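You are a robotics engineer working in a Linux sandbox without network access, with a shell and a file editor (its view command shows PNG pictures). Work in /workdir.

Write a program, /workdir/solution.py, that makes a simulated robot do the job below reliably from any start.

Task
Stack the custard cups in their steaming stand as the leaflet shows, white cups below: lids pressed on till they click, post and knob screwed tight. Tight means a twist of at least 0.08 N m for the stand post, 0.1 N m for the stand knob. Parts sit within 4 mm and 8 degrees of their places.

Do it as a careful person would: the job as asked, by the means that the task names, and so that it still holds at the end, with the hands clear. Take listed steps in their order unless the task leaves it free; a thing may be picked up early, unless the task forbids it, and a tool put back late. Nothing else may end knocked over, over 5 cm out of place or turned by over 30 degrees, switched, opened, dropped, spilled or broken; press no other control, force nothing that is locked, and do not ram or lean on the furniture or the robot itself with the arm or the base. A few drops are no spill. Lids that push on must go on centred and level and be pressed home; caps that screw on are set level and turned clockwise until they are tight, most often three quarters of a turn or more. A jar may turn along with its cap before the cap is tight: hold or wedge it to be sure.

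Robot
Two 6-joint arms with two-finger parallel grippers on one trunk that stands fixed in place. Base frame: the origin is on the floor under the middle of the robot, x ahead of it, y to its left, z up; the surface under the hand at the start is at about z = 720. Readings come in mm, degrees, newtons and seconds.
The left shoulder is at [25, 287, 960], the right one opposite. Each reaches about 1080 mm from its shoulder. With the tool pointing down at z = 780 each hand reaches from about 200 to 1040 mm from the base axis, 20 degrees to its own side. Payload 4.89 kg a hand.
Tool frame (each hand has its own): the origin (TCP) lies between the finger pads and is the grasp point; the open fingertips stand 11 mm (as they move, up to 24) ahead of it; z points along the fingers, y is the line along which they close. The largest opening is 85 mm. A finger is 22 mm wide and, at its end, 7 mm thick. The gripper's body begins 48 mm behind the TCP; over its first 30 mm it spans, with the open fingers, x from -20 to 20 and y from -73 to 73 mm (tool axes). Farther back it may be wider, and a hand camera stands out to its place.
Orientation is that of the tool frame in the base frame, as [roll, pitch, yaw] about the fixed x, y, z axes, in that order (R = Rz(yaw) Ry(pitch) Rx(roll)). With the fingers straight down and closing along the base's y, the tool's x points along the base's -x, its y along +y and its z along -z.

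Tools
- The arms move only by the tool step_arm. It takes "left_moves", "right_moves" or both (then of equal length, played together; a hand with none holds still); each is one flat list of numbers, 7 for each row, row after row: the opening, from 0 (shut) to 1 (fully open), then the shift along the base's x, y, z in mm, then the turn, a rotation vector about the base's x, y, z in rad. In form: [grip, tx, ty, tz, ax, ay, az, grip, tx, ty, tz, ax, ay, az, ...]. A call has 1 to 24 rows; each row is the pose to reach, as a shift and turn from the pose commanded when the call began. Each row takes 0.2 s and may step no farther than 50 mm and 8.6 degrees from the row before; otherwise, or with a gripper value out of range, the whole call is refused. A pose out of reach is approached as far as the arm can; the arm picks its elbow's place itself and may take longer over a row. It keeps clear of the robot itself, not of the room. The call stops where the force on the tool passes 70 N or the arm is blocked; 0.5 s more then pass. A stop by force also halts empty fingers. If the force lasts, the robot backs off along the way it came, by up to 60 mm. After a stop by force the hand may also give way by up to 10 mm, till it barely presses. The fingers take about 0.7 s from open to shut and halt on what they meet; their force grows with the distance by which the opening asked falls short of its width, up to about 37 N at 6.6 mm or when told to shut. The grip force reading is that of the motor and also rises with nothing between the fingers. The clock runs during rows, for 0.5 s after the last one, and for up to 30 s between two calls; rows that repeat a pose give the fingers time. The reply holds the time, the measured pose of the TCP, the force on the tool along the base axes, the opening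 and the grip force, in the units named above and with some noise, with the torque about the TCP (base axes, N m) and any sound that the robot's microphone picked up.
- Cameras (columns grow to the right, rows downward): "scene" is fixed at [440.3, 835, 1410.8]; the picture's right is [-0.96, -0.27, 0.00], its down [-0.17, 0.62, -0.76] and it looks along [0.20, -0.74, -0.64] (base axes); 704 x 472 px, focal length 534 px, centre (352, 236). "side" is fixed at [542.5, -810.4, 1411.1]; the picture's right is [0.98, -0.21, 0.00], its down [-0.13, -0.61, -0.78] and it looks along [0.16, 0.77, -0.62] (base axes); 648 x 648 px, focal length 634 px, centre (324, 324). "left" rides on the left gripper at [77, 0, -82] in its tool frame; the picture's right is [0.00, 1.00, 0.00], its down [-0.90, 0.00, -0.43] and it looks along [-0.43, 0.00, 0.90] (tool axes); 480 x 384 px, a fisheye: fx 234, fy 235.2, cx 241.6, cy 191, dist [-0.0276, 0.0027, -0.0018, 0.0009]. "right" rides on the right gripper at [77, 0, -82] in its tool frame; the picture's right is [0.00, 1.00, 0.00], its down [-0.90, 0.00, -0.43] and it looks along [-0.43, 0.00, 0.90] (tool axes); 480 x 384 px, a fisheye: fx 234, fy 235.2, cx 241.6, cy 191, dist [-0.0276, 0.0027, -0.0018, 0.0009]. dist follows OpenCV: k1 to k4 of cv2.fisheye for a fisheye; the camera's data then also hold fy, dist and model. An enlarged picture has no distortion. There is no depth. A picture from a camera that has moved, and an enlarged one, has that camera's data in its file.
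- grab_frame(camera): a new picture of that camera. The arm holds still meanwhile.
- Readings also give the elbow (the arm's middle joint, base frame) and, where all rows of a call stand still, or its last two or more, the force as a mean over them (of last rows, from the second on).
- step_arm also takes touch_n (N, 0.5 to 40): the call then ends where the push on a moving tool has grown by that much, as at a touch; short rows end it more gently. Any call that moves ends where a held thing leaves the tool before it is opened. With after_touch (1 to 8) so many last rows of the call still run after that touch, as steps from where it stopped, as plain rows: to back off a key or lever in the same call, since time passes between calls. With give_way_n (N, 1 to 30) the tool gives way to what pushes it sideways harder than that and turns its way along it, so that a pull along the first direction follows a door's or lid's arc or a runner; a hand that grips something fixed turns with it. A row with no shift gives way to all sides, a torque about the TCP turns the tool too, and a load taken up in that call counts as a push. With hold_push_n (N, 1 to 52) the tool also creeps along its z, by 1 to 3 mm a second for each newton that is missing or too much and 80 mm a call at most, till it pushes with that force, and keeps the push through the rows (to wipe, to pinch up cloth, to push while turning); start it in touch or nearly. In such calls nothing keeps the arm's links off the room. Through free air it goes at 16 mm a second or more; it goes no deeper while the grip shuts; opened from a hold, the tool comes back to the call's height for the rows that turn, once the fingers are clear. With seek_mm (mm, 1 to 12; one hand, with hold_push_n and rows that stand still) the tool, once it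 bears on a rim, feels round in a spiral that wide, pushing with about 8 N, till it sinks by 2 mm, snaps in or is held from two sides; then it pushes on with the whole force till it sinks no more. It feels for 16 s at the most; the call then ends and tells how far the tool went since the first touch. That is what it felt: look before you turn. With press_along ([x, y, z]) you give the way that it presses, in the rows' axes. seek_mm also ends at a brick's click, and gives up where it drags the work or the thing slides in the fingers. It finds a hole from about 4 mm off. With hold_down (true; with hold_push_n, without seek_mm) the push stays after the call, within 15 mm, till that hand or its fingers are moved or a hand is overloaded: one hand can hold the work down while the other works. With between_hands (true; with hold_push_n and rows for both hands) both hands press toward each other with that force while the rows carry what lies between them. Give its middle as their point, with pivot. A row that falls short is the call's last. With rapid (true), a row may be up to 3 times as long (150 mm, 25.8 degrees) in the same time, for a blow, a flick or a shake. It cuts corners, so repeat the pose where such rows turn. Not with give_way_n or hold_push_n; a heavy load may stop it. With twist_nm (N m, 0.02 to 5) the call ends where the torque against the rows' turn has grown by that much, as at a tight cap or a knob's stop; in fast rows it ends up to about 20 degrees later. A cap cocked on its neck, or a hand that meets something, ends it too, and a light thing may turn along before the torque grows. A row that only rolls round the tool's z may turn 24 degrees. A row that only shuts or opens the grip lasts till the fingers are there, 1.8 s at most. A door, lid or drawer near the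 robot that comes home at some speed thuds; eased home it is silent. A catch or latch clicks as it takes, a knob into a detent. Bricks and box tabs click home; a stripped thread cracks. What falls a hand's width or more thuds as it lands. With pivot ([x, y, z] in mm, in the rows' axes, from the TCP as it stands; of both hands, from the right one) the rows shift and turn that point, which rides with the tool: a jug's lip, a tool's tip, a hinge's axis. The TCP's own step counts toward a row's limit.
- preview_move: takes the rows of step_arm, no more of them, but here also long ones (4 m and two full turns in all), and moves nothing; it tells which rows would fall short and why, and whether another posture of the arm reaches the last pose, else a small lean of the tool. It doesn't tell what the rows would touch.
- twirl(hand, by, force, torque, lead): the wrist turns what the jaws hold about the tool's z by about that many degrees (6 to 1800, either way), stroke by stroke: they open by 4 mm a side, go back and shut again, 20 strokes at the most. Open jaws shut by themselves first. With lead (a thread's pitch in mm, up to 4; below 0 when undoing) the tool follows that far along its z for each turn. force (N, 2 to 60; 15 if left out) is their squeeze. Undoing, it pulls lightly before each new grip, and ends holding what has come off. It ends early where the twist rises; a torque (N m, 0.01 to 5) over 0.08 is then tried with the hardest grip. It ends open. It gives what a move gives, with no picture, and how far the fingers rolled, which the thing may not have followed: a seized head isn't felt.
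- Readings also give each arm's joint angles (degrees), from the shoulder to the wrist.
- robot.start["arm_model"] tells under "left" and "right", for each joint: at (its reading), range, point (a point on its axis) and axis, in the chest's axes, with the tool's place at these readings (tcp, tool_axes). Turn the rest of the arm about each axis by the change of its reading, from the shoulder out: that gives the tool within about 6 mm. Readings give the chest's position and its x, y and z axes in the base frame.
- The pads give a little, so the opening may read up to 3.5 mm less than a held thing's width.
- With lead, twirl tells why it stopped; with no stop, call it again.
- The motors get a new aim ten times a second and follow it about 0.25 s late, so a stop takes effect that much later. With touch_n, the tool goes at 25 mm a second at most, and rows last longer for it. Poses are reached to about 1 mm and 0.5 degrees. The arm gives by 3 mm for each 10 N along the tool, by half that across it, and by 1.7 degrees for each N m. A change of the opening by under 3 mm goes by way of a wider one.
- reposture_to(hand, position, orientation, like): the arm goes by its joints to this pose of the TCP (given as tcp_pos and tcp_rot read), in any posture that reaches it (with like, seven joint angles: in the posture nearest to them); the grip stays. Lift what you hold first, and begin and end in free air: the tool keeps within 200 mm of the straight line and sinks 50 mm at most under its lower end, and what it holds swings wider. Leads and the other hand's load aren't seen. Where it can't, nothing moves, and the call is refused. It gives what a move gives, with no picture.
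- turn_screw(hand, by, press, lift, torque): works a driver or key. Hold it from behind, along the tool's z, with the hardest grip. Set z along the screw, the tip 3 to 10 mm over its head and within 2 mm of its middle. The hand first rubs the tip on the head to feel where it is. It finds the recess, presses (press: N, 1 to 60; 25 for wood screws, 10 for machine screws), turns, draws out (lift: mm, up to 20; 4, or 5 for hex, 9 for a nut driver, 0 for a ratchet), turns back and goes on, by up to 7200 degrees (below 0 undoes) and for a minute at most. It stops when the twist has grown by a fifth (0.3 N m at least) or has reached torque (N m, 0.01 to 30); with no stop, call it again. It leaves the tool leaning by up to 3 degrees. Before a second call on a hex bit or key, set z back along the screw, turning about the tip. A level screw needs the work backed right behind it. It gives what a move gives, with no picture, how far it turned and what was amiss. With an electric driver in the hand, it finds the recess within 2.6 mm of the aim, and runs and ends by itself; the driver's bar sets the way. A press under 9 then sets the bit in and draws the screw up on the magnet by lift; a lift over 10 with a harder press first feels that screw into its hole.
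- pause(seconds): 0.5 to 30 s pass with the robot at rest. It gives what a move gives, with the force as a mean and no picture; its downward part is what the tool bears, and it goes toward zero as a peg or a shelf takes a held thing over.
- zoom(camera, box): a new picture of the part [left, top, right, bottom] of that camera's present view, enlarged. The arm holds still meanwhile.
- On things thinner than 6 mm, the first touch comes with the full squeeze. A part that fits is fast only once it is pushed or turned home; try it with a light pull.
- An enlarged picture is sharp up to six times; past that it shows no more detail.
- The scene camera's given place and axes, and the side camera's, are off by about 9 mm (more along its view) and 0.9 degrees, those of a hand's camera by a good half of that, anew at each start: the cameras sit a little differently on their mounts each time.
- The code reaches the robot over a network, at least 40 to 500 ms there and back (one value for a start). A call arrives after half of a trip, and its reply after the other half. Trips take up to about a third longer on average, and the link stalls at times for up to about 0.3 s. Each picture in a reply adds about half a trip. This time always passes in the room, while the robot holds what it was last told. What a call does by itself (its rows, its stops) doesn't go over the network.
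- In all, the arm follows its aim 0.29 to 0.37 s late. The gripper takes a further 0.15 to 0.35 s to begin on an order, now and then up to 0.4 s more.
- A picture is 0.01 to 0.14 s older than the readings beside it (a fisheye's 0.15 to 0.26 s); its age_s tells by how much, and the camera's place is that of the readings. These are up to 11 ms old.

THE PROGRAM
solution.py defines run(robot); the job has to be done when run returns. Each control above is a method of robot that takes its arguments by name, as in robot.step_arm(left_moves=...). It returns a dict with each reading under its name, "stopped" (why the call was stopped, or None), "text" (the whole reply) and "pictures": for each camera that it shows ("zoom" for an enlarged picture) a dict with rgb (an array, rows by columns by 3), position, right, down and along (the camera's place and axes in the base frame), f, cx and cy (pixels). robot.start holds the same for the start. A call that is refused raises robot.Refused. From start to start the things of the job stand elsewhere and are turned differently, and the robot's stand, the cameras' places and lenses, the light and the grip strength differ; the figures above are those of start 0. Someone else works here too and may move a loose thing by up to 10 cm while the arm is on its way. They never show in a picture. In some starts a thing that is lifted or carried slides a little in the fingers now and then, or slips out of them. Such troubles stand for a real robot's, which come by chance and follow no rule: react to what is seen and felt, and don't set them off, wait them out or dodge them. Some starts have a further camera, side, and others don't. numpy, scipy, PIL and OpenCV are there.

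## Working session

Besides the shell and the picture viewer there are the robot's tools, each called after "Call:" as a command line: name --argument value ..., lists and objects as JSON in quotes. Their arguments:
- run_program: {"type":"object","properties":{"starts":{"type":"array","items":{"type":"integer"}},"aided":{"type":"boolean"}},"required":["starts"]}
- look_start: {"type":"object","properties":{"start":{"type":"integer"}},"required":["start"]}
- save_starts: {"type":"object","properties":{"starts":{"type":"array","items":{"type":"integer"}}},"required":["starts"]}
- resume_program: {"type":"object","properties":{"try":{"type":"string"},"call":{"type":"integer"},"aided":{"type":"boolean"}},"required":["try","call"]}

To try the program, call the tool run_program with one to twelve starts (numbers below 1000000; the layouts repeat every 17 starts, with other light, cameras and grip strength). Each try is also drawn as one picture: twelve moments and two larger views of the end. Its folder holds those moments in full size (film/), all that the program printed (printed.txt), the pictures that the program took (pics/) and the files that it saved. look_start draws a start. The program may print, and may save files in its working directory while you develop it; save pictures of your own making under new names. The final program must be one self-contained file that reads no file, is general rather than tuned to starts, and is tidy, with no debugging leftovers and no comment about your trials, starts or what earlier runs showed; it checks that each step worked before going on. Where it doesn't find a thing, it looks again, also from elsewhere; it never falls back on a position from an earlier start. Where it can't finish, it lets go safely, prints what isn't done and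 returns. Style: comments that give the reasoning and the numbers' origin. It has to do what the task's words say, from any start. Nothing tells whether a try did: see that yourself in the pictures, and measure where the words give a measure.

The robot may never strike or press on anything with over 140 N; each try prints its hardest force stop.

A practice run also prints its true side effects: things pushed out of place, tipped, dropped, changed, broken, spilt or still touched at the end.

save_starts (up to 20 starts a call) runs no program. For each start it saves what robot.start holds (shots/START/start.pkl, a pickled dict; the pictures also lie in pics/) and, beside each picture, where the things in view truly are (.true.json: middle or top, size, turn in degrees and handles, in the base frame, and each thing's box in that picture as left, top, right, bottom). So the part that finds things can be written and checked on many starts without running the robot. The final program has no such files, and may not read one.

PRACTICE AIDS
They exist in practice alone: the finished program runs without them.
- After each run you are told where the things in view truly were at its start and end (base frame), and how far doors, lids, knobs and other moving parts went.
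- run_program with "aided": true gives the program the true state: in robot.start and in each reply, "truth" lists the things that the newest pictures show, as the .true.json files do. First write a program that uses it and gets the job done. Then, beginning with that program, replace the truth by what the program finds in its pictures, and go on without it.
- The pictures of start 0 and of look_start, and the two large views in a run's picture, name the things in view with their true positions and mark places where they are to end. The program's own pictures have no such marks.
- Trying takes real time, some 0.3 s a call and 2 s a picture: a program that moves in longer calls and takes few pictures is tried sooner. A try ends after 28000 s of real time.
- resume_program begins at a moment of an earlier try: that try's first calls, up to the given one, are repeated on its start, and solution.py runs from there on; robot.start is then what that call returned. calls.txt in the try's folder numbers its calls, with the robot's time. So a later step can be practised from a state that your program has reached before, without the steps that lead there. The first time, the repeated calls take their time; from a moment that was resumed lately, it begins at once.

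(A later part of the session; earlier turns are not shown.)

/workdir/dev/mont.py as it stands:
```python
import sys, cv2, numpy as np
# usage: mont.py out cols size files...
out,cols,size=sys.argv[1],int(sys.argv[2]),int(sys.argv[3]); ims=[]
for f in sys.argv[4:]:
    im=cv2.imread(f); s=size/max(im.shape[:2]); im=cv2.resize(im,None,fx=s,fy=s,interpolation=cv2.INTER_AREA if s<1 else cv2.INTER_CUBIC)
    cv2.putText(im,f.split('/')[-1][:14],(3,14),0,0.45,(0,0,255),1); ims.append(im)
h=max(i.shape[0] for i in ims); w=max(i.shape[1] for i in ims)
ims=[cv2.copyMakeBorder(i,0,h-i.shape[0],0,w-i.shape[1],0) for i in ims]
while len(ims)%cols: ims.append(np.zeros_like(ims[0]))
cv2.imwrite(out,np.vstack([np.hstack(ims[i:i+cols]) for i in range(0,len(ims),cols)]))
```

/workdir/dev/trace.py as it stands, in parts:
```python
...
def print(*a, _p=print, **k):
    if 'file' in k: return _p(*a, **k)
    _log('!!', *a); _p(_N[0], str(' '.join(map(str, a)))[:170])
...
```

```bash
cd /workdir && cat src/g_job.py
```

```text
# ------------------------------------------------------------------- the job

ORDER = ["pierced foot", "post", "tier", *["white cup"] * 3, *["yellow lid"] * 3,
         "tier", *["brown cup"] * 3, *["teal lid"] * 3, "cover", "knob"]
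# Twist asked for: the task's 0.08 and 0.1, and more than the sensor's noise on top.
TORQUES = {"post": 0.14, "knob": 0.17}
THREADS = {"post": 3, "knob": 6}    # how far they stand over their places before screwing
PITCH = 1.0     # of the M6 threads
TOUCH = 4       # a touch that stands clear of the force sensor's noise
STUCK = 8       # more than it takes to move a free part, since none weighs over 3 N
PATIENCE = 7    # attempts at one step before the job is given up
# Rows of overviews as (how far in front of the stand, how far to its left each one is).  A
# picture takes in about 400 x 400 mm; the third row is only for what the others have missed.
SWEEPS = ((140, (-390, -130, 130, 390)), (280, (470, 230, 0, -230, -470)),
          (30, (-460, -200, 60, 320)))


def in_place(part, goal, proud, view):
    """Whether a part sits at its goal or this much higher, as far as one picture tells.

    A picture tells distance least well, so a part that seems too low is drawn up along
    the line of sight.
    """
    sight, above = part.middle - view.eye, part.pose[2, 3] - goal[2, 3]
    if -7 < above < 0:
        part.pose = shifted(part.pose, sight * -above / sight[2])
    # The big plates are seen from farther off, and on the post they may nudge the stand along.
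    play = 3 * (part.kind in ("tier", "cover"))
    return (part.quality > 0.8 * MATCH and tilt(part.pose) < 7 and -7 < above < 3.5 + proud + play
            and math.dist(part.middle[:2], goal[:2, 3]) < 5 + play)


class Job:
    def __init__(self, robot):
        self.robot = robot
        self.arms = [Arm(robot, side) for side in ("left", "right")]
        self.table = Table(self.arms)
        self.stack = self.table.stack
        self.sweeps = []        # the rows of overviews of the table as it was laid out
        self.ready = False      # whether the parts are found and the cameras calibrated
        self.busy = None        # the arm that is over the table; the other is at home
        self.doubted = None     # the part to look for after a setback
        self.misses = []        # parts as they were thought to lie, but were not found there
        self.fast = set()       # parts that are pressed home or screwed tight

    # ---- moving about

    def park(self, arm):
        arm.go(*self.table.route(arm, pointing(arm.home)), rest=0)

    def travel(self, arm, goal, opening=None, **options):
        if self.busy not in (arm, None):
            self.park(self.busy)
        self.busy = arm
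        if opening is not None:
            arm.grip = opening
        arm.go(*self.table.route(arm, goal), **options)

    def rise(self, arm, height, **options):
        arm.go(arm.drawn_in(shifted(arm.aim, Z * height)), **options)

    # ---- finding things

    def overview(self, arm, spot):
        self.travel(arm, spot, opening=WIDEST)
        return arm.picture((110, 30, 374, 270))     # all that shows above the fingers

    def survey(self):
        """Find the parts from 340 mm above the table, looking again from elsewhere if need be."""
        # The fixed camera is too coarse for the small parts, but shows where to look.  If it
        # shows nothing, the rows of overviews are laid across the middle of the arms' reach.
        glimpsed = find_parts([View(self.robot.start["pictures"]["scene"])], [], ("tier", "foot"))
        centre = np.mean([part.middle for part in glimpsed], axis=0) if glimpsed else (800, 0)
        self.sweeps = []
        for back, offsets in SWEEPS:
            self.sweeps.append([])
            for offset in offsets:
                arm = max(self.arms, key=lambda arm: arm.base[1] * (centre[1] + 2 * offset))
                spot = pointing((centre[0] - back, centre[1] + offset, TABLE + 340), lean=10)
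                self.sweeps[-1].append(self.overview(arm, arm.drawn_in(spot)))
            found = find_parts(sum(self.sweeps, []), [], KIT)
            centre = next((part.middle for part in found if part.kind == "foot"), centre)
            if len(found) == len(ORDER) and len(self.sweeps) > 1:
                break
        self.stack[:] = [part for part in found if part.kind == "foot"]
        self.table.loose = [part for part in found if part.kind != "foot"]
        if not self.stack:
            raise Setback("the stand's foot was not found")
        if self.table.behind is None:
            self.table.behind = self.stack[0].middle

    def calibrate(self, arm):
        """Look at one lid from six sides and distances to learn where the camera sits."""
        def lookouts(lid):
            facing = bearing(lid.middle - arm.base)
            for distance, yaw, lean, aside in ((200, 0, 0, 110), (110, 0, 25, 0), (110, 65, -15, 0),
                                               (70, 65, 0, 0), (70, -65, 0, 0), (130, -65, 0, -80)):
                spot = pointing(lid.middle, facing + yaw, lean) @ pose((0, aside, -distance))
                if arm.reaches(spot) and self.table.room(arm, spot[None], WIDEST)[0] > 12:
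                    yield spot

        lids = [part for part in self.table.loose if part.kind == "lid"]
        if not lids:
            raise Setback("no lid was found")
        # An untried lid with the most views; of those, a level one in the middle of the range.
        lid = min(lids, key=lambda lid: (
            sum(apart(lid.pose, mishap) < 20 for mishap in self.table.mishaps),
            -len(list(lookouts(lid))),
            abs(math.dist(lid.middle, arm.base) - 650) + 10 * tilt(lid.pose)))
        views = []
        for spot in lookouts(lid):
            self.travel(arm, spot, opening=WIDEST, rest=2)
            views.append(arm.look([lid], 18))
        if len(views) < 4 or hand_eye(views, lid) > 0.8:
            arm.mount = MOUNT
            self.table.mishaps.append(lid.pose)
            raise Setback(f"the {lid.name} did not stay where it was seen")
        arm.calibrated = True

    def chart(self):
        """With both cameras calibrated, place the parts anew and note where the board is."""
        views = sum(self.sweeps, [])
        parts = [part for part in self.table.parts if part.kind != "knob"]
        for part in parts:
            showing = [view for view in views if view.frames(part)]
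            locate(part, showing, 9, parts)
            ground_part(part, showing, parts)
            if part.quality < MATCH and part.kind != "foot":    # it was mistaken, or has moved
                self.table.loose.remove(part)
        self.table.loose += find_parts(views, self.table.parts, KIT)
        foot = self.stack[0]
        foot.pose = pose((*foot.pose[:2, 3], BOARD))
        self.table.level = [part.middle[:2] for part in parts if part.pose[2, 3] > BOARD - 3]

    def top_tier(self):
        """The uppermost tier with the cups and lids on it; together they can turn on the post."""
        tiers = [index for index, part in enumerate(self.stack) if part.kind == "tier"]
        return self.stack[tiers[-1]:tiers[-1] + 7] if tiers else []

    def sight_stand(self, arm, support):
        """Measure where the stand is, and in it the part that takes the next one."""
        views, others, tier = [arm.look(self.stack, 10)], self.table.parts, self.top_tier()
        match = fit(self.stack, views, (8, 8, 0, 0, 0, 4 * bool(tier)), self.stack[0].pose, others)
        if tier:    # it has a little play on the post, as a cup has in its ring
            match = max(match, fit(tier, views, (1, 1, 0, 0, 0, 8), tier[0].pose, others))
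        if match < MATCH:
            self.doubted = self.stack[0]
            raise Setback("the stand is not where it was")
        if support.kind == "cup":
            fit([support], views, (2, 2, 0, 0, 0, 0), None, others, FINE)

    def find_stand(self):
        """Find the stand again after someone has moved it, by up to 10 cm."""
        foot, arm = self.stack[0], self.table.nearest_arm(self.stack[0])
        self.travel(arm, self.table.vantage(arm, foot, 200), opening=WIDEST)
        view, shifts = arm.look(self.stack, 115), grid(115)
        shift = shifts[matches(view, self.stack, shifts).argmax()]
        for part in self.stack:
            part.pose = shifted(part.pose, shift)
        tier = self.top_tier()
        if tier:
            turns = foot.pose @ pose(rotation=turn(Z, SPINS)) @ inverse(foot.pose)
            best = max(turns, key=lambda turned: matches(
                view, [Part(part.kind, turned @ part.pose) for part in tier], grid(4)).max())
            for part in tier:
                part.pose = best @ part.pose
        self.sight_stand(arm, foot)

    def leads(self, part):
        """Places in which a lost part may be, as parts put there; the likeliest first."""
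        yield part
        if part.name == ORDER[len(self.stack)] and overlap(part, self.stack[0]):
            yield Part(part.kind, self.next_place()[1])
        for earlier in self.sweeps:
            earlier = sorted(earlier, key=lambda view: view.arm is not self.busy)
            views = [self.overview(view.arm, view.tool) for view in earlier]
            changed = changed_spots(views, earlier, self.table.parts, part.middle)
            alike = (spot for spot in likely_spots(views, part.kind)
                     if vacant(Part(part.kind, pose((*spot, BOARD))), self.table.parts))
            for spot in (*changed[:3], *islice(alike, 2)):
                yield Part(part.kind, pose((*spot, BOARD)))
        for offset in circle(50, 3):
            yield Part(part.kind, shifted((self.top_tier() or self.stack)[0].pose, offset))

    def hunt(self, part):
        """Find a part that was moved, has fallen or was overlooked, by close looks."""
        best, shown_in, reach = Part(part.kind, part.pose), None, 60
        half = max(part.shape.radius, part.shape.height / 2)
        size = reach + half
        for lead in self.leads(part):
            arm = self.table.nearest_arm(lead)
            self.travel(arm, self.table.vantage(arm, lead, size), opening=WIDEST)
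            below = resting(part.kind, lead.middle, np.eye(3))
            views = [arm.look([lead, below], size - part.shape.radius)]
            seen = seek(lead, views, reach, self.table.parts)
            # Where it was missed more than once, something else must look like it.
            missed = sum(miss.kind == seen.kind and math.dist(miss.middle, seen.middle) < half
                         for miss in self.misses)
            seen.quality *= 0.7 ** max(0, missed - 1)
            # A cup that has fallen over doesn't show its custard.
            if seen.quality > best.quality and (tilt(seen.pose) > 45
                                                or finish_of(seen, views) == part.finish):
                best, shown_in = seen, views[0]
            if best.quality > SURE:
                break
        if best.quality < MATCH:
            raise Setback(f"the {part.name} was not found")
        best.finish, goal = part.finish, self.next_place()[1]
        if (best.name == ORDER[len(self.stack)]
                and in_place(best, goal, THREADS.get(best.kind, 0), shown_in)):
            self.settle(best, goal)
            self.stack.append(best)
        else:
            self.table.loose.append(best)

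    # ---- taking and setting down

    def close_in(self, plan):
        """Bring the open fingers round the part, looking twice on the way.

        Returns False if it lies so differently that the grasp has to be chosen anew.
        """
        arm, part, planned = plan.arm, plan.part, plan.tool
        others, self.doubted = [other for other in self.table.parts if other is not part], part

        def suits(seen):
            """Place the part as it was seen; tells whether the planned grasp is still good."""
            if seen.quality < MATCH:
                self.misses.append(Part(part.kind, part.pose))
                raise Setback(f"the {part.name} is not where it was seen")
            part.pose = seen.pose
            ground_part(part, views, others)
            plan.spin = bearing(-planned[:3, 1] @ part.pose[:3, :3]) + 90
            cost = self.table.costs(arm, plan.tool[None], part, plan.grasp, 30)[0]
            return (cost < np.inf and plan.tool[:3, 2] @ planned[:3, 2] > 0.96
                    and math.dist(plan.tool[:3, 3], planned[:3, 3]) < 10)

        # Come straight down, as far as that is possible between the fingers.
        up = unit(Z - planned[:3, 1] * planned[2, 1])
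        clear = part.hull[:, 2].max() - planned[2, 3] + 36
        self.travel(arm, arm.drawn_in(shifted(planned, up * (clear + 50))),
                    opening=plan.grasp.width + SLACK)
        views = [arm.look([part], 18)]
        if not suits(seek(part, views, 20, others)):
            return False
        arm.go(shifted(plan.tool, up * clear))
        views.append(arm.look([part], 8))
        near = Part(part.kind, part.pose)
        locate(near, views[1:], 3, others)
        # Both pictures tell the distance better than the nearer one, as long as they agree.
        both = seek(part, views, 4, others)
        if not suits(both if both.quality > 0.8 * near.quality > 0.8 * MATCH else near):
            return False
        if arm.move(shifted(plan.tool, up * (clear - 10)), plan.tool, touch_n=TOUCH):
            raise Setback(f"the fingers met something on their way round the {part.name}")
        return True

    def grip(self, plan):
        """Shut the fingers on the part, and check by their opening that they have it."""
        arm, part, grasp = plan.arm, plan.part, plan.grasp
        arm.go(opening=grasp.width - 8, rest=3)
        if not -4 < arm.opening - grasp.width < 2:
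            self.misses.append(Part(part.kind, part.pose))
            raise Setback(f"the fingers did not close on the {part.name}")
        hold = inverse(arm.pose) @ part.pose
        hold[1, 3] -= (hold @ (0, 0, grasp.height, 1))[1]   # they have centred it
        arm.load, arm.grasp, arm.hold, arm.source = part, grasp, hold, arm.pose

    def sight_load(self, arm):
        """Measure how the part sits in the fingers."""
        part = arm.load
        lower = Part(part.kind, shifted(part.pose, Z * -0.2 * part.shape.height))
        locate_held(part, arm.look([part, lower], 10), arm.grasp)
        if part.quality < MATCH:
            raise Setback(f"the {part.name} is not in the fingers as it was")
        arm.hold = inverse(arm.pose) @ part.pose

    def over(self, arm, goal, height):
        """The tool pose that has the load this high above the goal."""
        return shifted(goal, Z * height) @ inverse(arm.hold)

    def lower(self, arm, goal):
        """Lower the load until it bears on something; returns how far above the goal it is then."""
        for _ in range(5):      # rubbing along the post may count as a touch too
            before = arm.load.pose[2, 3] - goal[2, 3]
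            stopped = arm.move(self.over(arm, goal, -4), touch_n=TOUCH)
            if stopped and "as was asked" not in stopped:
                raise Setback(f"the {arm.side} arm was stopped: {stopped}")
            above = arm.load.pose[2, 3] - goal[2, 3]
            if above < 2 or before - above < 1.5:
                break
        return above

    def press(self, arm, force, **options):
        arm.move(rest=5, hold_push_n=force, press_along=[0, 0, -1], **options)

    def release(self, arm, rise):
        arm.load = None
        arm.go(opening=arm.grasp.width + SLACK, rest=2)
        self.rise(arm, rise)

    def set_down(self, arm):
        """Lower the load and let it go; the touch tells when, however it sits in the fingers."""
        arm.move(shifted(arm.aim, Z * (TABLE - 10 - arm.load.bottom)), touch_n=TOUCH)
        self.release(arm, 50)

    def push_free(self, part):
        """Slide a part out from where the fingers cannot get round it; the next look checks it."""
        arm, way = self.table.shove(part)
        self.travel(arm, shifted(way[0], Z * 60), opening=0)
        if arm.move(way[0], touch_n=TOUCH) or arm.move(way[-1], touch_n=STUCK):
            raise Setback(f"the {part.name} could not be pushed free")
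        part.pose = shifted(part.pose, (way[-1] - way[0])[:3, 3])
        self.rise(arm, 60)

    def take(self, candidates, goal, rise):
        """Pick up the handiest of the candidates for this goal, by way of free spots if need be."""
        for _ in range(10):
            plans = [self.table.plan(part, goal, rise) for part in candidates]
            stop, plan = None, min(filter(None, plans), key=lambda plan: plan.cost, default=None)
            if plan is None:
                self.doubted = candidates[0]
                stop, plan = self.table.relay(candidates[0], goal, rise)
            if plan is None:
                self.push_free(candidates[0])
            elif self.close_in(plan):
                arm = plan.arm
                self.grip(plan)
                if arm.move(shifted(arm.aim, Z * 30), touch_n=STUCK):
                    arm.load = None
                    raise Setback(f"the {plan.part.name} is stuck")
                if stop is None:
                    return arm
                spin = self.table.landing(arm, stop, 40)
                self.travel(arm, self.over(arm, stop @ spin, 40))
                self.set_down(arm)
                plan.part.pose = let_go(plan.part).pose
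        raise Setback(f"the {candidates[0].name} could not be picked up")

    # ---- the steps of the leaflet

    def next_place(self):
        """The part that carries the next one, the place for that, and from how high it is guided.

        The heights are those at which the parts sit when they are home.
        """
        kind = ORDER[len(self.stack)].split()[-1]
        foot, post, tier = self.stack[0], self.stack[:2][-1], self.top_tier()
        if kind == "post":
            return foot, foot.pose @ pose(Z * 16.1), 12
        if kind == "cup":
            return tier[0], tier[0].pose @ pose(SEATS[3 - len(tier)] + Z * PLATE), 9
        if kind == "lid":
            return tier[-3], tier[-3].pose @ pose(Z * 34), 8
        if kind == "knob":
            return post, post.pose @ pose(Z * 130), 13
        if tier:    # it rests on the tube of the tier below; the leaflet has the rings in line
            height, facing = tier[0].pose[2, 3] + tier[0].shape.height, bearing(tier[0].pose[:3, 0])
        else:       # one ring faces the robot; that keeps the others from being behind the post
            height, facing = post.pose[2, 3], 180
        goal = pose((*post.pose[:2, 3], height), turn(Z, facing))
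        return post, goal, post.pose[2, 3] + post.shape.height - height

    def draw_foot_near(self):
        """Slide the foot toward the nearer arm if that can hardly reach over it upright."""
        foot, arm = self.stack[0], self.table.nearest_arm(self.stack[0])

        def spare(shift):       # with the fingers round the knob
            return arm.posture(pointing((*(foot.middle + shift)[:2], BOARD + 185)))[0]

        # At most 40 mm, so that it stays within the 5 cm that the task allows.
        shifts = np.vstack([circle(radius, 24) for radius in range(5, 41, 5)])
        rim = foot.pose[:3, 3] + circle(foot.shape.radius, 60)
        shifts = shifts[self.table.gaps(rim + shifts[:, None], foot) > 4]
        if spare(0) > 25 or not len(shifts):
            return
        shift = max(shifts, key=lambda shift: min(spare(shift), 35) - np.linalg.norm(shift) / 20)
        for _ in range(3):
            plan = self.table.plan(foot, shifted(foot.pose, shift), 30)
            if plan and self.close_in(plan):
                self.grip(plan)
                plan.arm.go(shifted(plan.arm.aim, shift), stride=6)
                self.release(plan.arm, 60)
                foot.pose = pose((*foot.pose[:2, 3], BOARD))
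                return

    def seat(self, arm, goal, guided):
        """Lower the load onto its place and press it home; tells whether it went."""
        part, arm.clicked = arm.load, False
        arm.go(self.over(arm, goal, guided + 5))
        above = self.lower(arm, goal)
        if part.kind == "lid":
            self.press(arm, 12)     # much more would slide the fingers down its smooth side
            if arm.clicked:
                self.fast.add(part)
            return arm.clicked or part.pose[2, 3] - goal[2, 3] < 3
        if part.kind in THREADS:    # it sinks to where the threads meet
            engaged = goal[2, 3] + THREADS[part.kind] + 3
            self.press(arm, 8)
            if part.pose[2, 3] > engaged:
                self.press(arm, 8, seek_mm=3)
            return part.pose[2, 3] < engaged
        if above > 3 and part.kind != "cup":    # it has caught on the post's end
            self.press(arm, 8, seek_mm=3)
            goal = pose((*part.pose[:2, 3], goal[2, 3]), goal[:3, :3])
            above = self.lower(arm, goal)
        if above < 3 and part.kind == "tier":   # it may have turned in the fingers on the way
            self.sight_load(arm)
            if abs(bearing(part.pose[:3, 0] @ goal[:3, :3])) > 2.5:
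                arm.go(self.over(arm, goal, 2))
                above = self.lower(arm, goal)
        return above < 3

    def settle(self, part, goal):
        """Take a part that was seen in its place as level there; a cup has play in its ring."""
        spot = (part.pose if part.kind == "cup" else goal)[:2, 3]
        twist = bearing(part.pose[:3, 0]) if part.kind in TWISTS else 0
        part.pose = pose((*spot, goal[2, 3]), turn(Z, twist))

    def check(self, arm, part, goal, proud):
        """See that the part, now let go, sits in its place or at most `proud` above it."""
        seen = Part(part.kind, shifted(goal, Z * proud))
        view = arm.look([seen], 10)
        locate(seen, [view], 5, set(self.stack) - {part})
        if not in_place(seen, goal, proud, view):
            raise Setback(f"the {part.name} does not sit in its place")
        part.pose = seen.pose
        self.settle(part, goal)

    def stack_next(self):
        name, foot = ORDER[len(self.stack)], self.stack[0]
        candidates = [part for part in self.table.loose if part.name == name]
        if not candidates:
            finish, _, kind = name.rpartition(" ")
            return self.hunt(Part(kind, foot.pose, finish))
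        support, goal, guided = self.next_place()
        rise = guided + 25
        # One that has fallen onto the stand is in the way of the others.
        arm = self.take([part for part in candidates if overlap(part, foot)] or candidates,
                        goal, rise)
        part = arm.load
        for _ in range(3):
            spin = self.table.landing(arm, goal, rise)
            hover = arm.drawn_in(self.over(arm, goal @ spin, guided + 35))
            wanted = [support] if part.kind == "lid" else self.stack    # a lid hides its own cup
            self.travel(arm, self.table.lookout(arm, hover, wanted))
            self.sight_stand(arm, support)
            if not np.allclose(arm.pose, hover, atol=5):
                self.travel(arm, hover)
            self.sight_load(arm)
            goal = self.next_place()[1]
            if self.seat(arm, goal @ spin, guided):
                break
            arm.go(shifted(arm.aim, Z * (goal[2, 3] + rise - part.pose[2, 3])), stride=15)
        else:
            raise Setback(f"the {name} would not go into its place")
        self.release(arm, guided + 55)
        self.check(arm, part, goal, THREADS.get(part.kind, 0))
        self.table.loose.remove(part)
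        self.stack.append(part)

    def press_lid(self, lid):
        """Press with the shut fingers on a lid that was not heard to click."""
        plan = self.table.plan(lid, lid.pose, 30, grasps(0, lid.shape.height, 0, (0, 10, 20)))
        if plan is None:
            raise Setback(f"no arm can press on the {lid.name}")
        arm, self.doubted = plan.arm, lid
        self.travel(arm, arm.drawn_in(shifted(plan.tool, Z * 30)), opening=0)
        if not arm.move(shifted(plan.tool, Z * 12), shifted(plan.tool, Z * -4), touch_n=TOUCH):
            raise Setback(f"the {lid.name} is not on its cup")
        arm.clicked = False
        for force in (25, 40):      # silence after both means that it had clicked already
            if not arm.clicked:
                self.press(arm, force)
        self.rise(arm, 60, opening=WIDEST * 0.8)
        self.check(arm, lid, lid.pose, 0)
        self.fast.add(lid)

    def screw(self, part):
        """Turn the post or the knob clockwise until the wrist feels it tight."""
        arm, grasp, self.doubted = self.table.nearest_arm(part), part.shape.grasps[0], part
        tools = holds(part, grasp)
        hold = shifted(tools[abs(arm.posture(part.pose @ tools)[1]).argmin()],
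                       Z * THREADS[part.kind] / 2)
        self.travel(arm, arm.drawn_in(shifted(part.pose @ hold, Z * 75)),
                    opening=grasp.width + SLACK)
        self.sight_stand(arm, part)
        tool = part.pose @ hold
        arm.go(shifted(tool, Z * (part.shape.height - grasp.height + grasp.bite + 8)))
        if arm.move(tool, touch_n=TOUCH):
            raise Setback(f"the fingers met something on their way round the {part.name}")
        for _ in range(5):      # one call makes two or three turns
            stopped = arm.read(self.robot.twirl(hand=arm.side, by=1800, force=20,
                                                torque=TORQUES[part.kind], lead=PITCH))
            if stopped:
                break
        arm.go(opening=grasp.width + SLACK)
        self.rise(arm, 70)
        if "twist" not in str(stopped):
            raise Setback(f"the {part.name} did not come tight")
        self.check(arm, part, part.pose, 0)
        self.fast.add(part)

    # ---- the whole

    def free_hand(self):
        """After a setback: put back what the hand holds, and get it out from among the parts."""
        arm = self.busy
        if arm is None:
            return
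        self.table.mishaps.append(arm.pose)
        if arm.load and arm.load.kind != "foot":
            with suppress(Setback):     # with no way back, it goes down where it is
                self.rise(arm, 30, stride=15)
                self.travel(arm, arm.drawn_in(shifted(arm.source, Z * 60)))
        if arm.load:
            self.set_down(arm)
        else:
            arm.go(opening=arm.opening + 10, rest=2)
            self.rise(arm, 50)

    def recover(self):
        """Find out how things stand after a setback."""
        self.free_hand()
        part, self.doubted = self.doubted, None
        if not self.ready or part is None:
            return
        if part.kind == "foot":
            return self.find_stand()
        (self.stack if part in self.stack else self.table.loose).remove(part)
        self.hunt(part)

    def prepare(self):
        for arm in self.arms:
            self.park(arm)
        self.survey()
        for arm in sorted(self.arms, key=lambda arm: arm is not self.busy):
            if not arm.calibrated:
                self.calibrate(arm)
        self.chart()
        self.draw_foot_near()
        self.ready = True

    def undone(self):
        """The steps that remain, in their order."""
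        verbs = {"post": "screw tight", "knob": "screw tight", "lid": "press home"}
        return ([f"{verbs[part.kind]} the {part.name}" for part in self.stack
                 if part.kind in verbs and part not in self.fast]
                + [f"stack the {name}" for name in ORDER[max(len(self.stack), 1):]])

    def proceed(self):
        if not self.ready:
            self.prepare()
        while self.undone():
            top, self.doubted = self.stack[-1], None
            if top.kind in THREADS and top not in self.fast:
                self.screw(top)
            elif top.kind == "lid" and top not in self.fast:
                self.press_lid(top)
            else:
                self.stack_next()

    def work(self):
        troubles, setbacks = (Setback, self.robot.Refused), []
        while self.undone() and setbacks.count(len(self.stack)) < PATIENCE:
            try:
                if setbacks:
                    self.recover()
                self.proceed()
            except troubles as setback:
                setbacks.append(len(self.stack))
                print(f"Setback with {len(self.stack)} parts stacked: {setback}")
        if self.undone():
            print("Not done:", ", ".join(self.undone()))
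            with suppress(*troubles):
                self.free_hand()
        if self.busy:
            with suppress(*troubles):
                self.park(self.busy)


def run(robot):
    Job(robot).work()
```

```bash
cd /workdir && python -c "
import cv2
im=cv2.imread('runs/027_start150/film.png');print(im.shape)
import glob
print(cv2.imread(sorted(glob.glob('runs/027_start150/film/*'))[-1]).shape)"
for s in 150 151 152 153 154 155 156 157 158 159 160 161; do echo -n "$s clicks: "; grep -ci "click" runs/027_start$s/calls.txt; done; tail -15 runs/027_start150/calls.txt | cut -c1-200; ls runs/027_start150/pics | tail -5
```

```text
(1000, 1280, 3)
(400, 640, 3)
150 clicks: 0
151 clicks: 0
152 clicks: 0
153 clicks: 0
154 clicks: 0
155 clicks: 0
156 clicks: 0
157 clicks: 0
158 clicks: 0
159 clicks: 0
160 clicks: 0
161 clicks: 0
476 1119.2 s zoom
477 1122.9 s step_arm
478 1126.1 s step_arm
479 1129.7 s step_arm
480 1132.8 s step_arm
481 1133.1 s zoom
482 1135.2 s step_arm
483 1137.0 s step_arm
484 1205.1 s twirl
485 1269.6 s twirl
486 1306.0 s twirl
487 1307.3 s step_arm
488 1309.1 s step_arm
489 1309.4 s zoom
490 1314.6 s step_arm
525_zoom.png
530_zoom.json
530_zoom.png
540_zoom.json
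540_zoom.png
```

View /workdir/runs/027_start150/film.png

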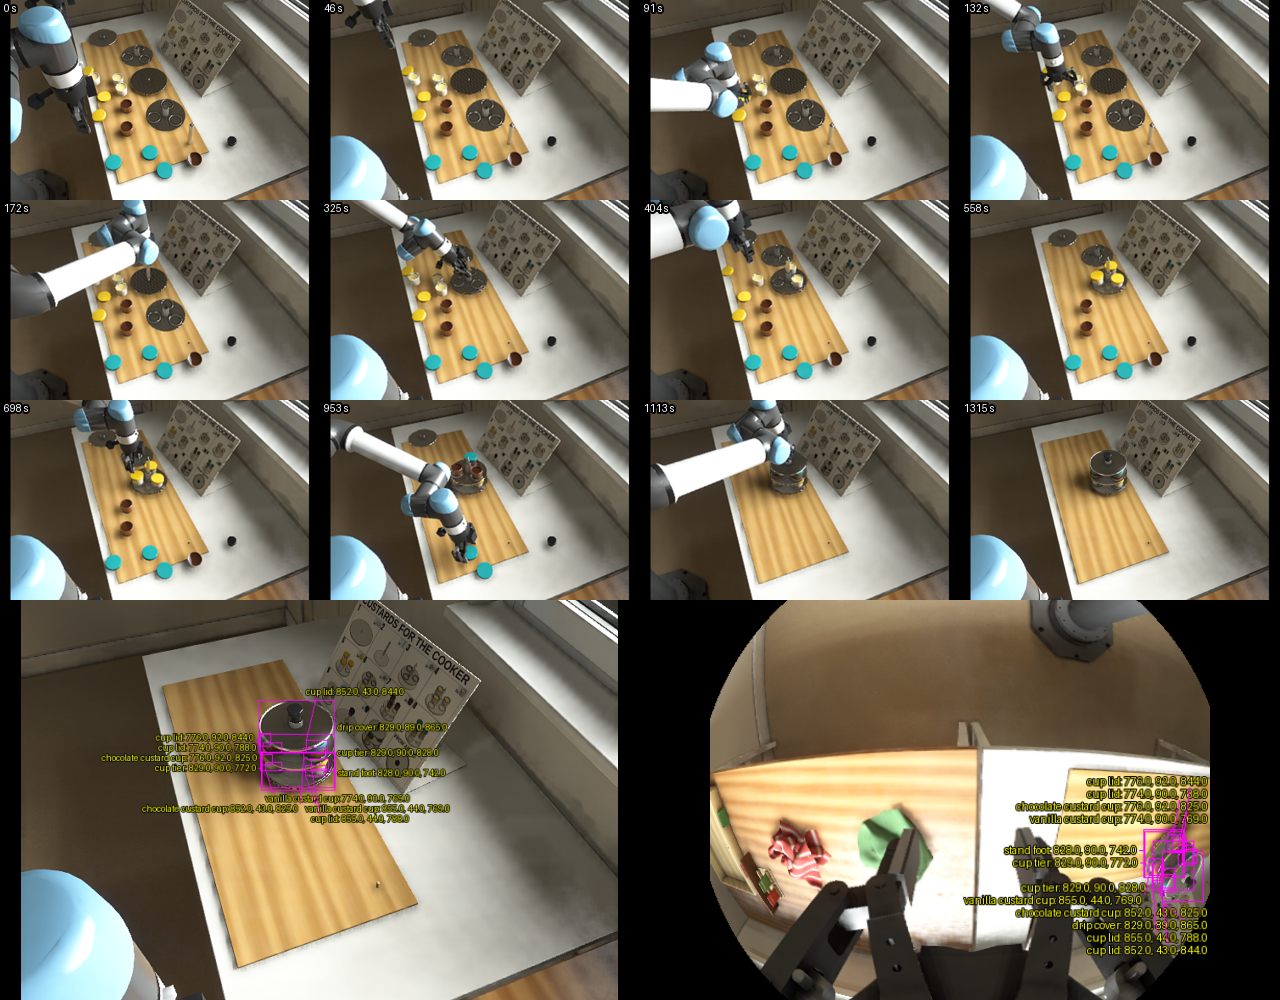

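```bash
cd /workdir && F=""; Z=""; for s in 150 151 152 153 154 155 156 157 158 159 160 161; do F="$F $(ls runs/027_start$s/film/11_*)"; Z="$Z $(ls runs/027_start$s/pics/*zoom.png | tail -1)"; done; python dev/mont.py /tmp/end.png 4 400 $F; python dev/mont.py /tmp/knob.png 6 220 $Z
```

```text
(no output)
```

View /tmp/end.png

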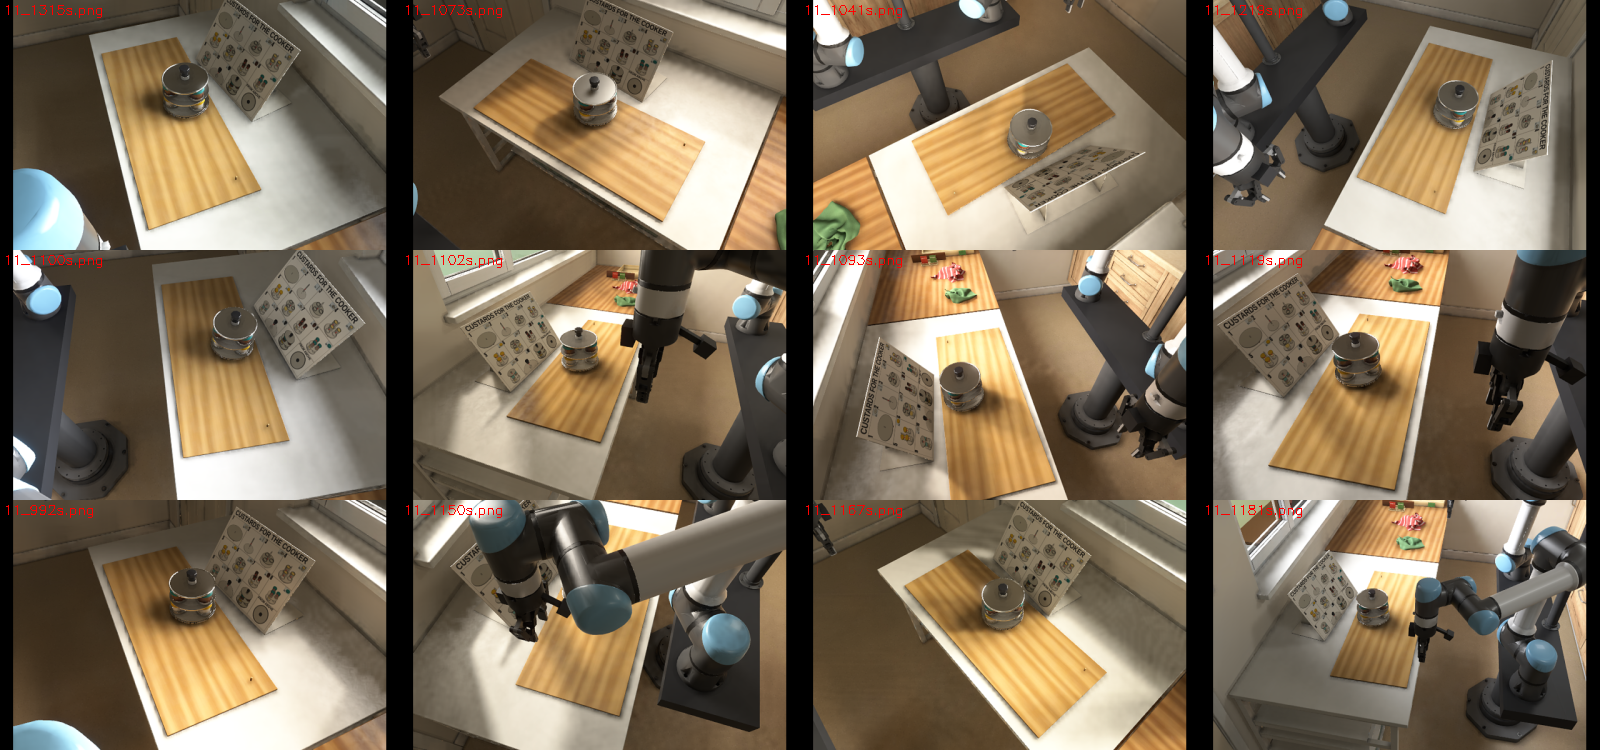

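View /tmp/knob.png

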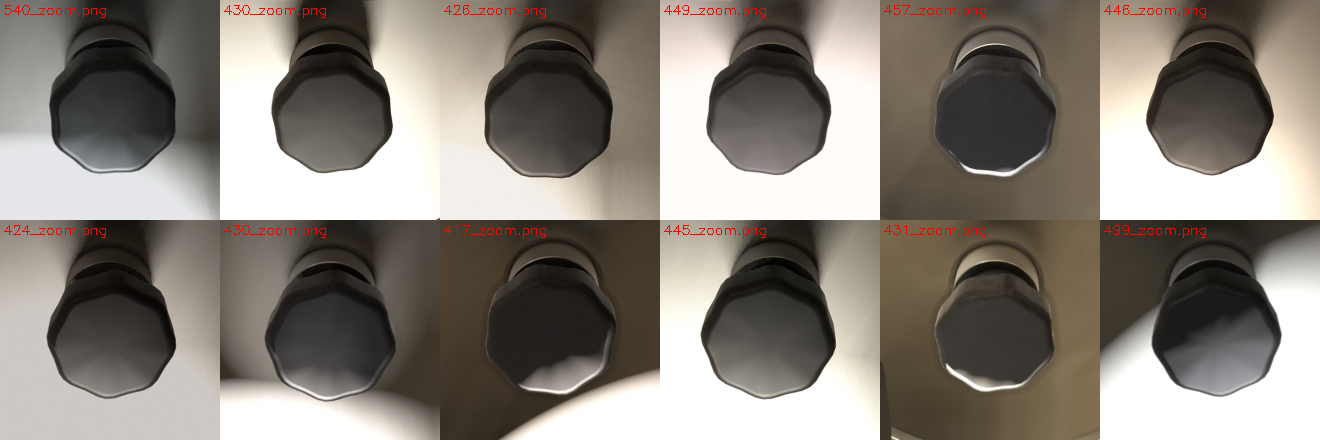

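```bash
cd /workdir && ls runs/027_start150/pics/*.png | wc -l; ls runs/027_start150/pics/*.png | sed 's/.*\///;s/_zoom.png//' | tr '\n' ' '; echo; sed -n 195,290p runs/027_start150/calls.txt | awk '{printf "%s:%s:%s ", $1,$2,substr($4,1,1)}'; echo;  ls runs/027_start159/pics/*.png | sed 's/.*\///;s/_zoom.png//' | tr '\n' ' '; echo; sed -n 185,260p runs/027_start159/calls.txt | awk '{printf "%s:%s:%s ", $1,$2,substr($4,1,1)}'
```

```text
155
000_left.png 000_right.png 000_scene.png 000_side.png 006 008 012 015 018 020 023 027 029 033 036 038 041 045 047 054 057 059 062 066 068 074 076 082 083 092 098 107 109 111 117 119 123 126 128 130 137 138 144 146 148 154 155 160 166 168 173 176 181 187 189 194 195 203 205 207 213 214 221 223 225 231 232 239 243 245 247 250 253 255 257 261 264 268 270 272 274 277 280 282 286 290 295 297 300 302 304 306 309 311 316 317 324 328 330 333 335 340 341 348 350 352 358 360 363 366 368 370 376 377 382 384 386 391 392 397 403 405 411 412 417 423 425 431 432 438 440 442 448 449 455 460 462 464 471 472 478 482 484 489 491 497 502 506 508 510 516 517 525 530 540 
195:529.2:s 196:529.5:z 197:530.0:z 198:531.5:s 199:533.1:s 200:534.4:s 201:536.4:s 202:538.7:s 203:540.5:s 204:540.8:z 205:542.8:s 206:544.6:s 207:547.0:s 208:547.3:z 209:549.7:s 210:549.9:z 211:554.6:s 212:554.8:z 213:558.2:s 214:558.5:z 215:561.2:s 216:565.3:s 217:565.5:z 218:568.9:s 219:569.1:z 220:574.5:s 221:574.7:z 222:578.9:s 223:582.1:s 224:587.0:s 225:587.2:z 226:590.8:s 227:591.0:z 228:595.0:s 229:598.3:s 230:603.1:s 231:603.4:z 232:606.4:s 233:606.6:z 234:611.1:s 235:611.4:z 236:614.6:s 237:614.9:z 238:617.6:s 239:619.9:s 240:620.2:z 241:623.3:s 242:623.6:z 243:626.7:s 244:627.0:z 245:632.5:s 246:636.9:s 247:640.3:s 248:640.6:z 249:645.6:s 250:648.8:s 251:653.7:s 252:653.9:z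 253:659.2:s 254:663.5:s 255:667.8:s 256:668.0:z 257:672.1:s 258:672.4:z 259:677.6:s 260:681.9:s 261:682.1:z 262:686.9:s 263:687.2:z 264:690.2:s 265:690.5:z 266:693.6:s 267:693.8:z 268:697.8:s 269:698.0:z 270:700.4:s 271:700.6:z 272:703.5:s 273:706.5:s 274:708.8:s 275:711.0:s 276:711.3:z 277:711.8:z 278:713.2:s 279:714.8:s 280:716.1:s 281:718.1:s 282:720.4:s 283:722.2:s 284:722.5:z 285:724.3:s 286:726.1:s 287:728.6:s 288:728.8:z 289:731.1:s 290:731.3:z 
000_left.png 000_right.png 000_scene.png 000_side.png 006 008 012 015 018 020 023 027 029 032 034 038 041 045 048 050 053 056 059 065 068 070 074 076 083 085 091 092 100 102 111 113 115 121 123 127 130 132 134 140 141 146 148 151 157 158 164 166 168 173 176 181 185 188 194 195 201 207 209 214 215 222 233 243 245 247 253 255 263 266 268 274 276 279 282 286 288 295 296 301 306 308 314 315 320 322 324 329 330 336 340 342 348 349 356 361 363 369 370 377 379 381 386 388 394 396 398 405 407 412 414 416 418 424 425 433 435 445 
185:527.6:s 186:529.4:s 187:531.4:s 188:533.7:s 189:535.5:s 190:535.7:z 191:539.0:s 192:542.0:s 193:546.6:s 194:549.9:s 195:551.7:s 196:553.6:s 197:557.4:s 198:560.9:s 199:566.1:s 200:566.3:z 201:572.0:s 202:575.2:s 203:578.7:s 204:580.9:s 205:582.7:s 206:584.6:s 207:588.3:s 208:592.0:s 209:592.2:z 210:596.2:s 211:596.4:z 212:598.8:s 213:599.0:z 214:601.8:s 215:603.9:s 216:606.1:s 217:610.2:s 218:613.9:s 219:614.0:z 220:616.8:s 221:617.0:z 222:618.3:s 223:619.9:s 224:621.2:s 225:623.3:s 226:625.6:s 227:627.4:s 228:627.6:z 229:631.4:s 230:634.7:s 231:634.9:z 232:639.4:s 233:639.6:z 234:645.7:s 235:648.0:s 236:650.2:s 237:654.9:s 238:655.1:z 239:658.3:s 240:658.5:z 241:660.2:s 242:665.0:s 243:665.2:z 244:667.5:s 245:669.5:s 246:669.7:z 247:675.6:s 248:679.5:s 249:682.5:s 250:682.7:z 251:685.6:s 252:685.9:z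 253:689.3:s 254:691.3:s 255:693.6:s 256:696.9:s 257:700.0:s 258:700.2:z 259:700.7:z 260:702.2:s 
```

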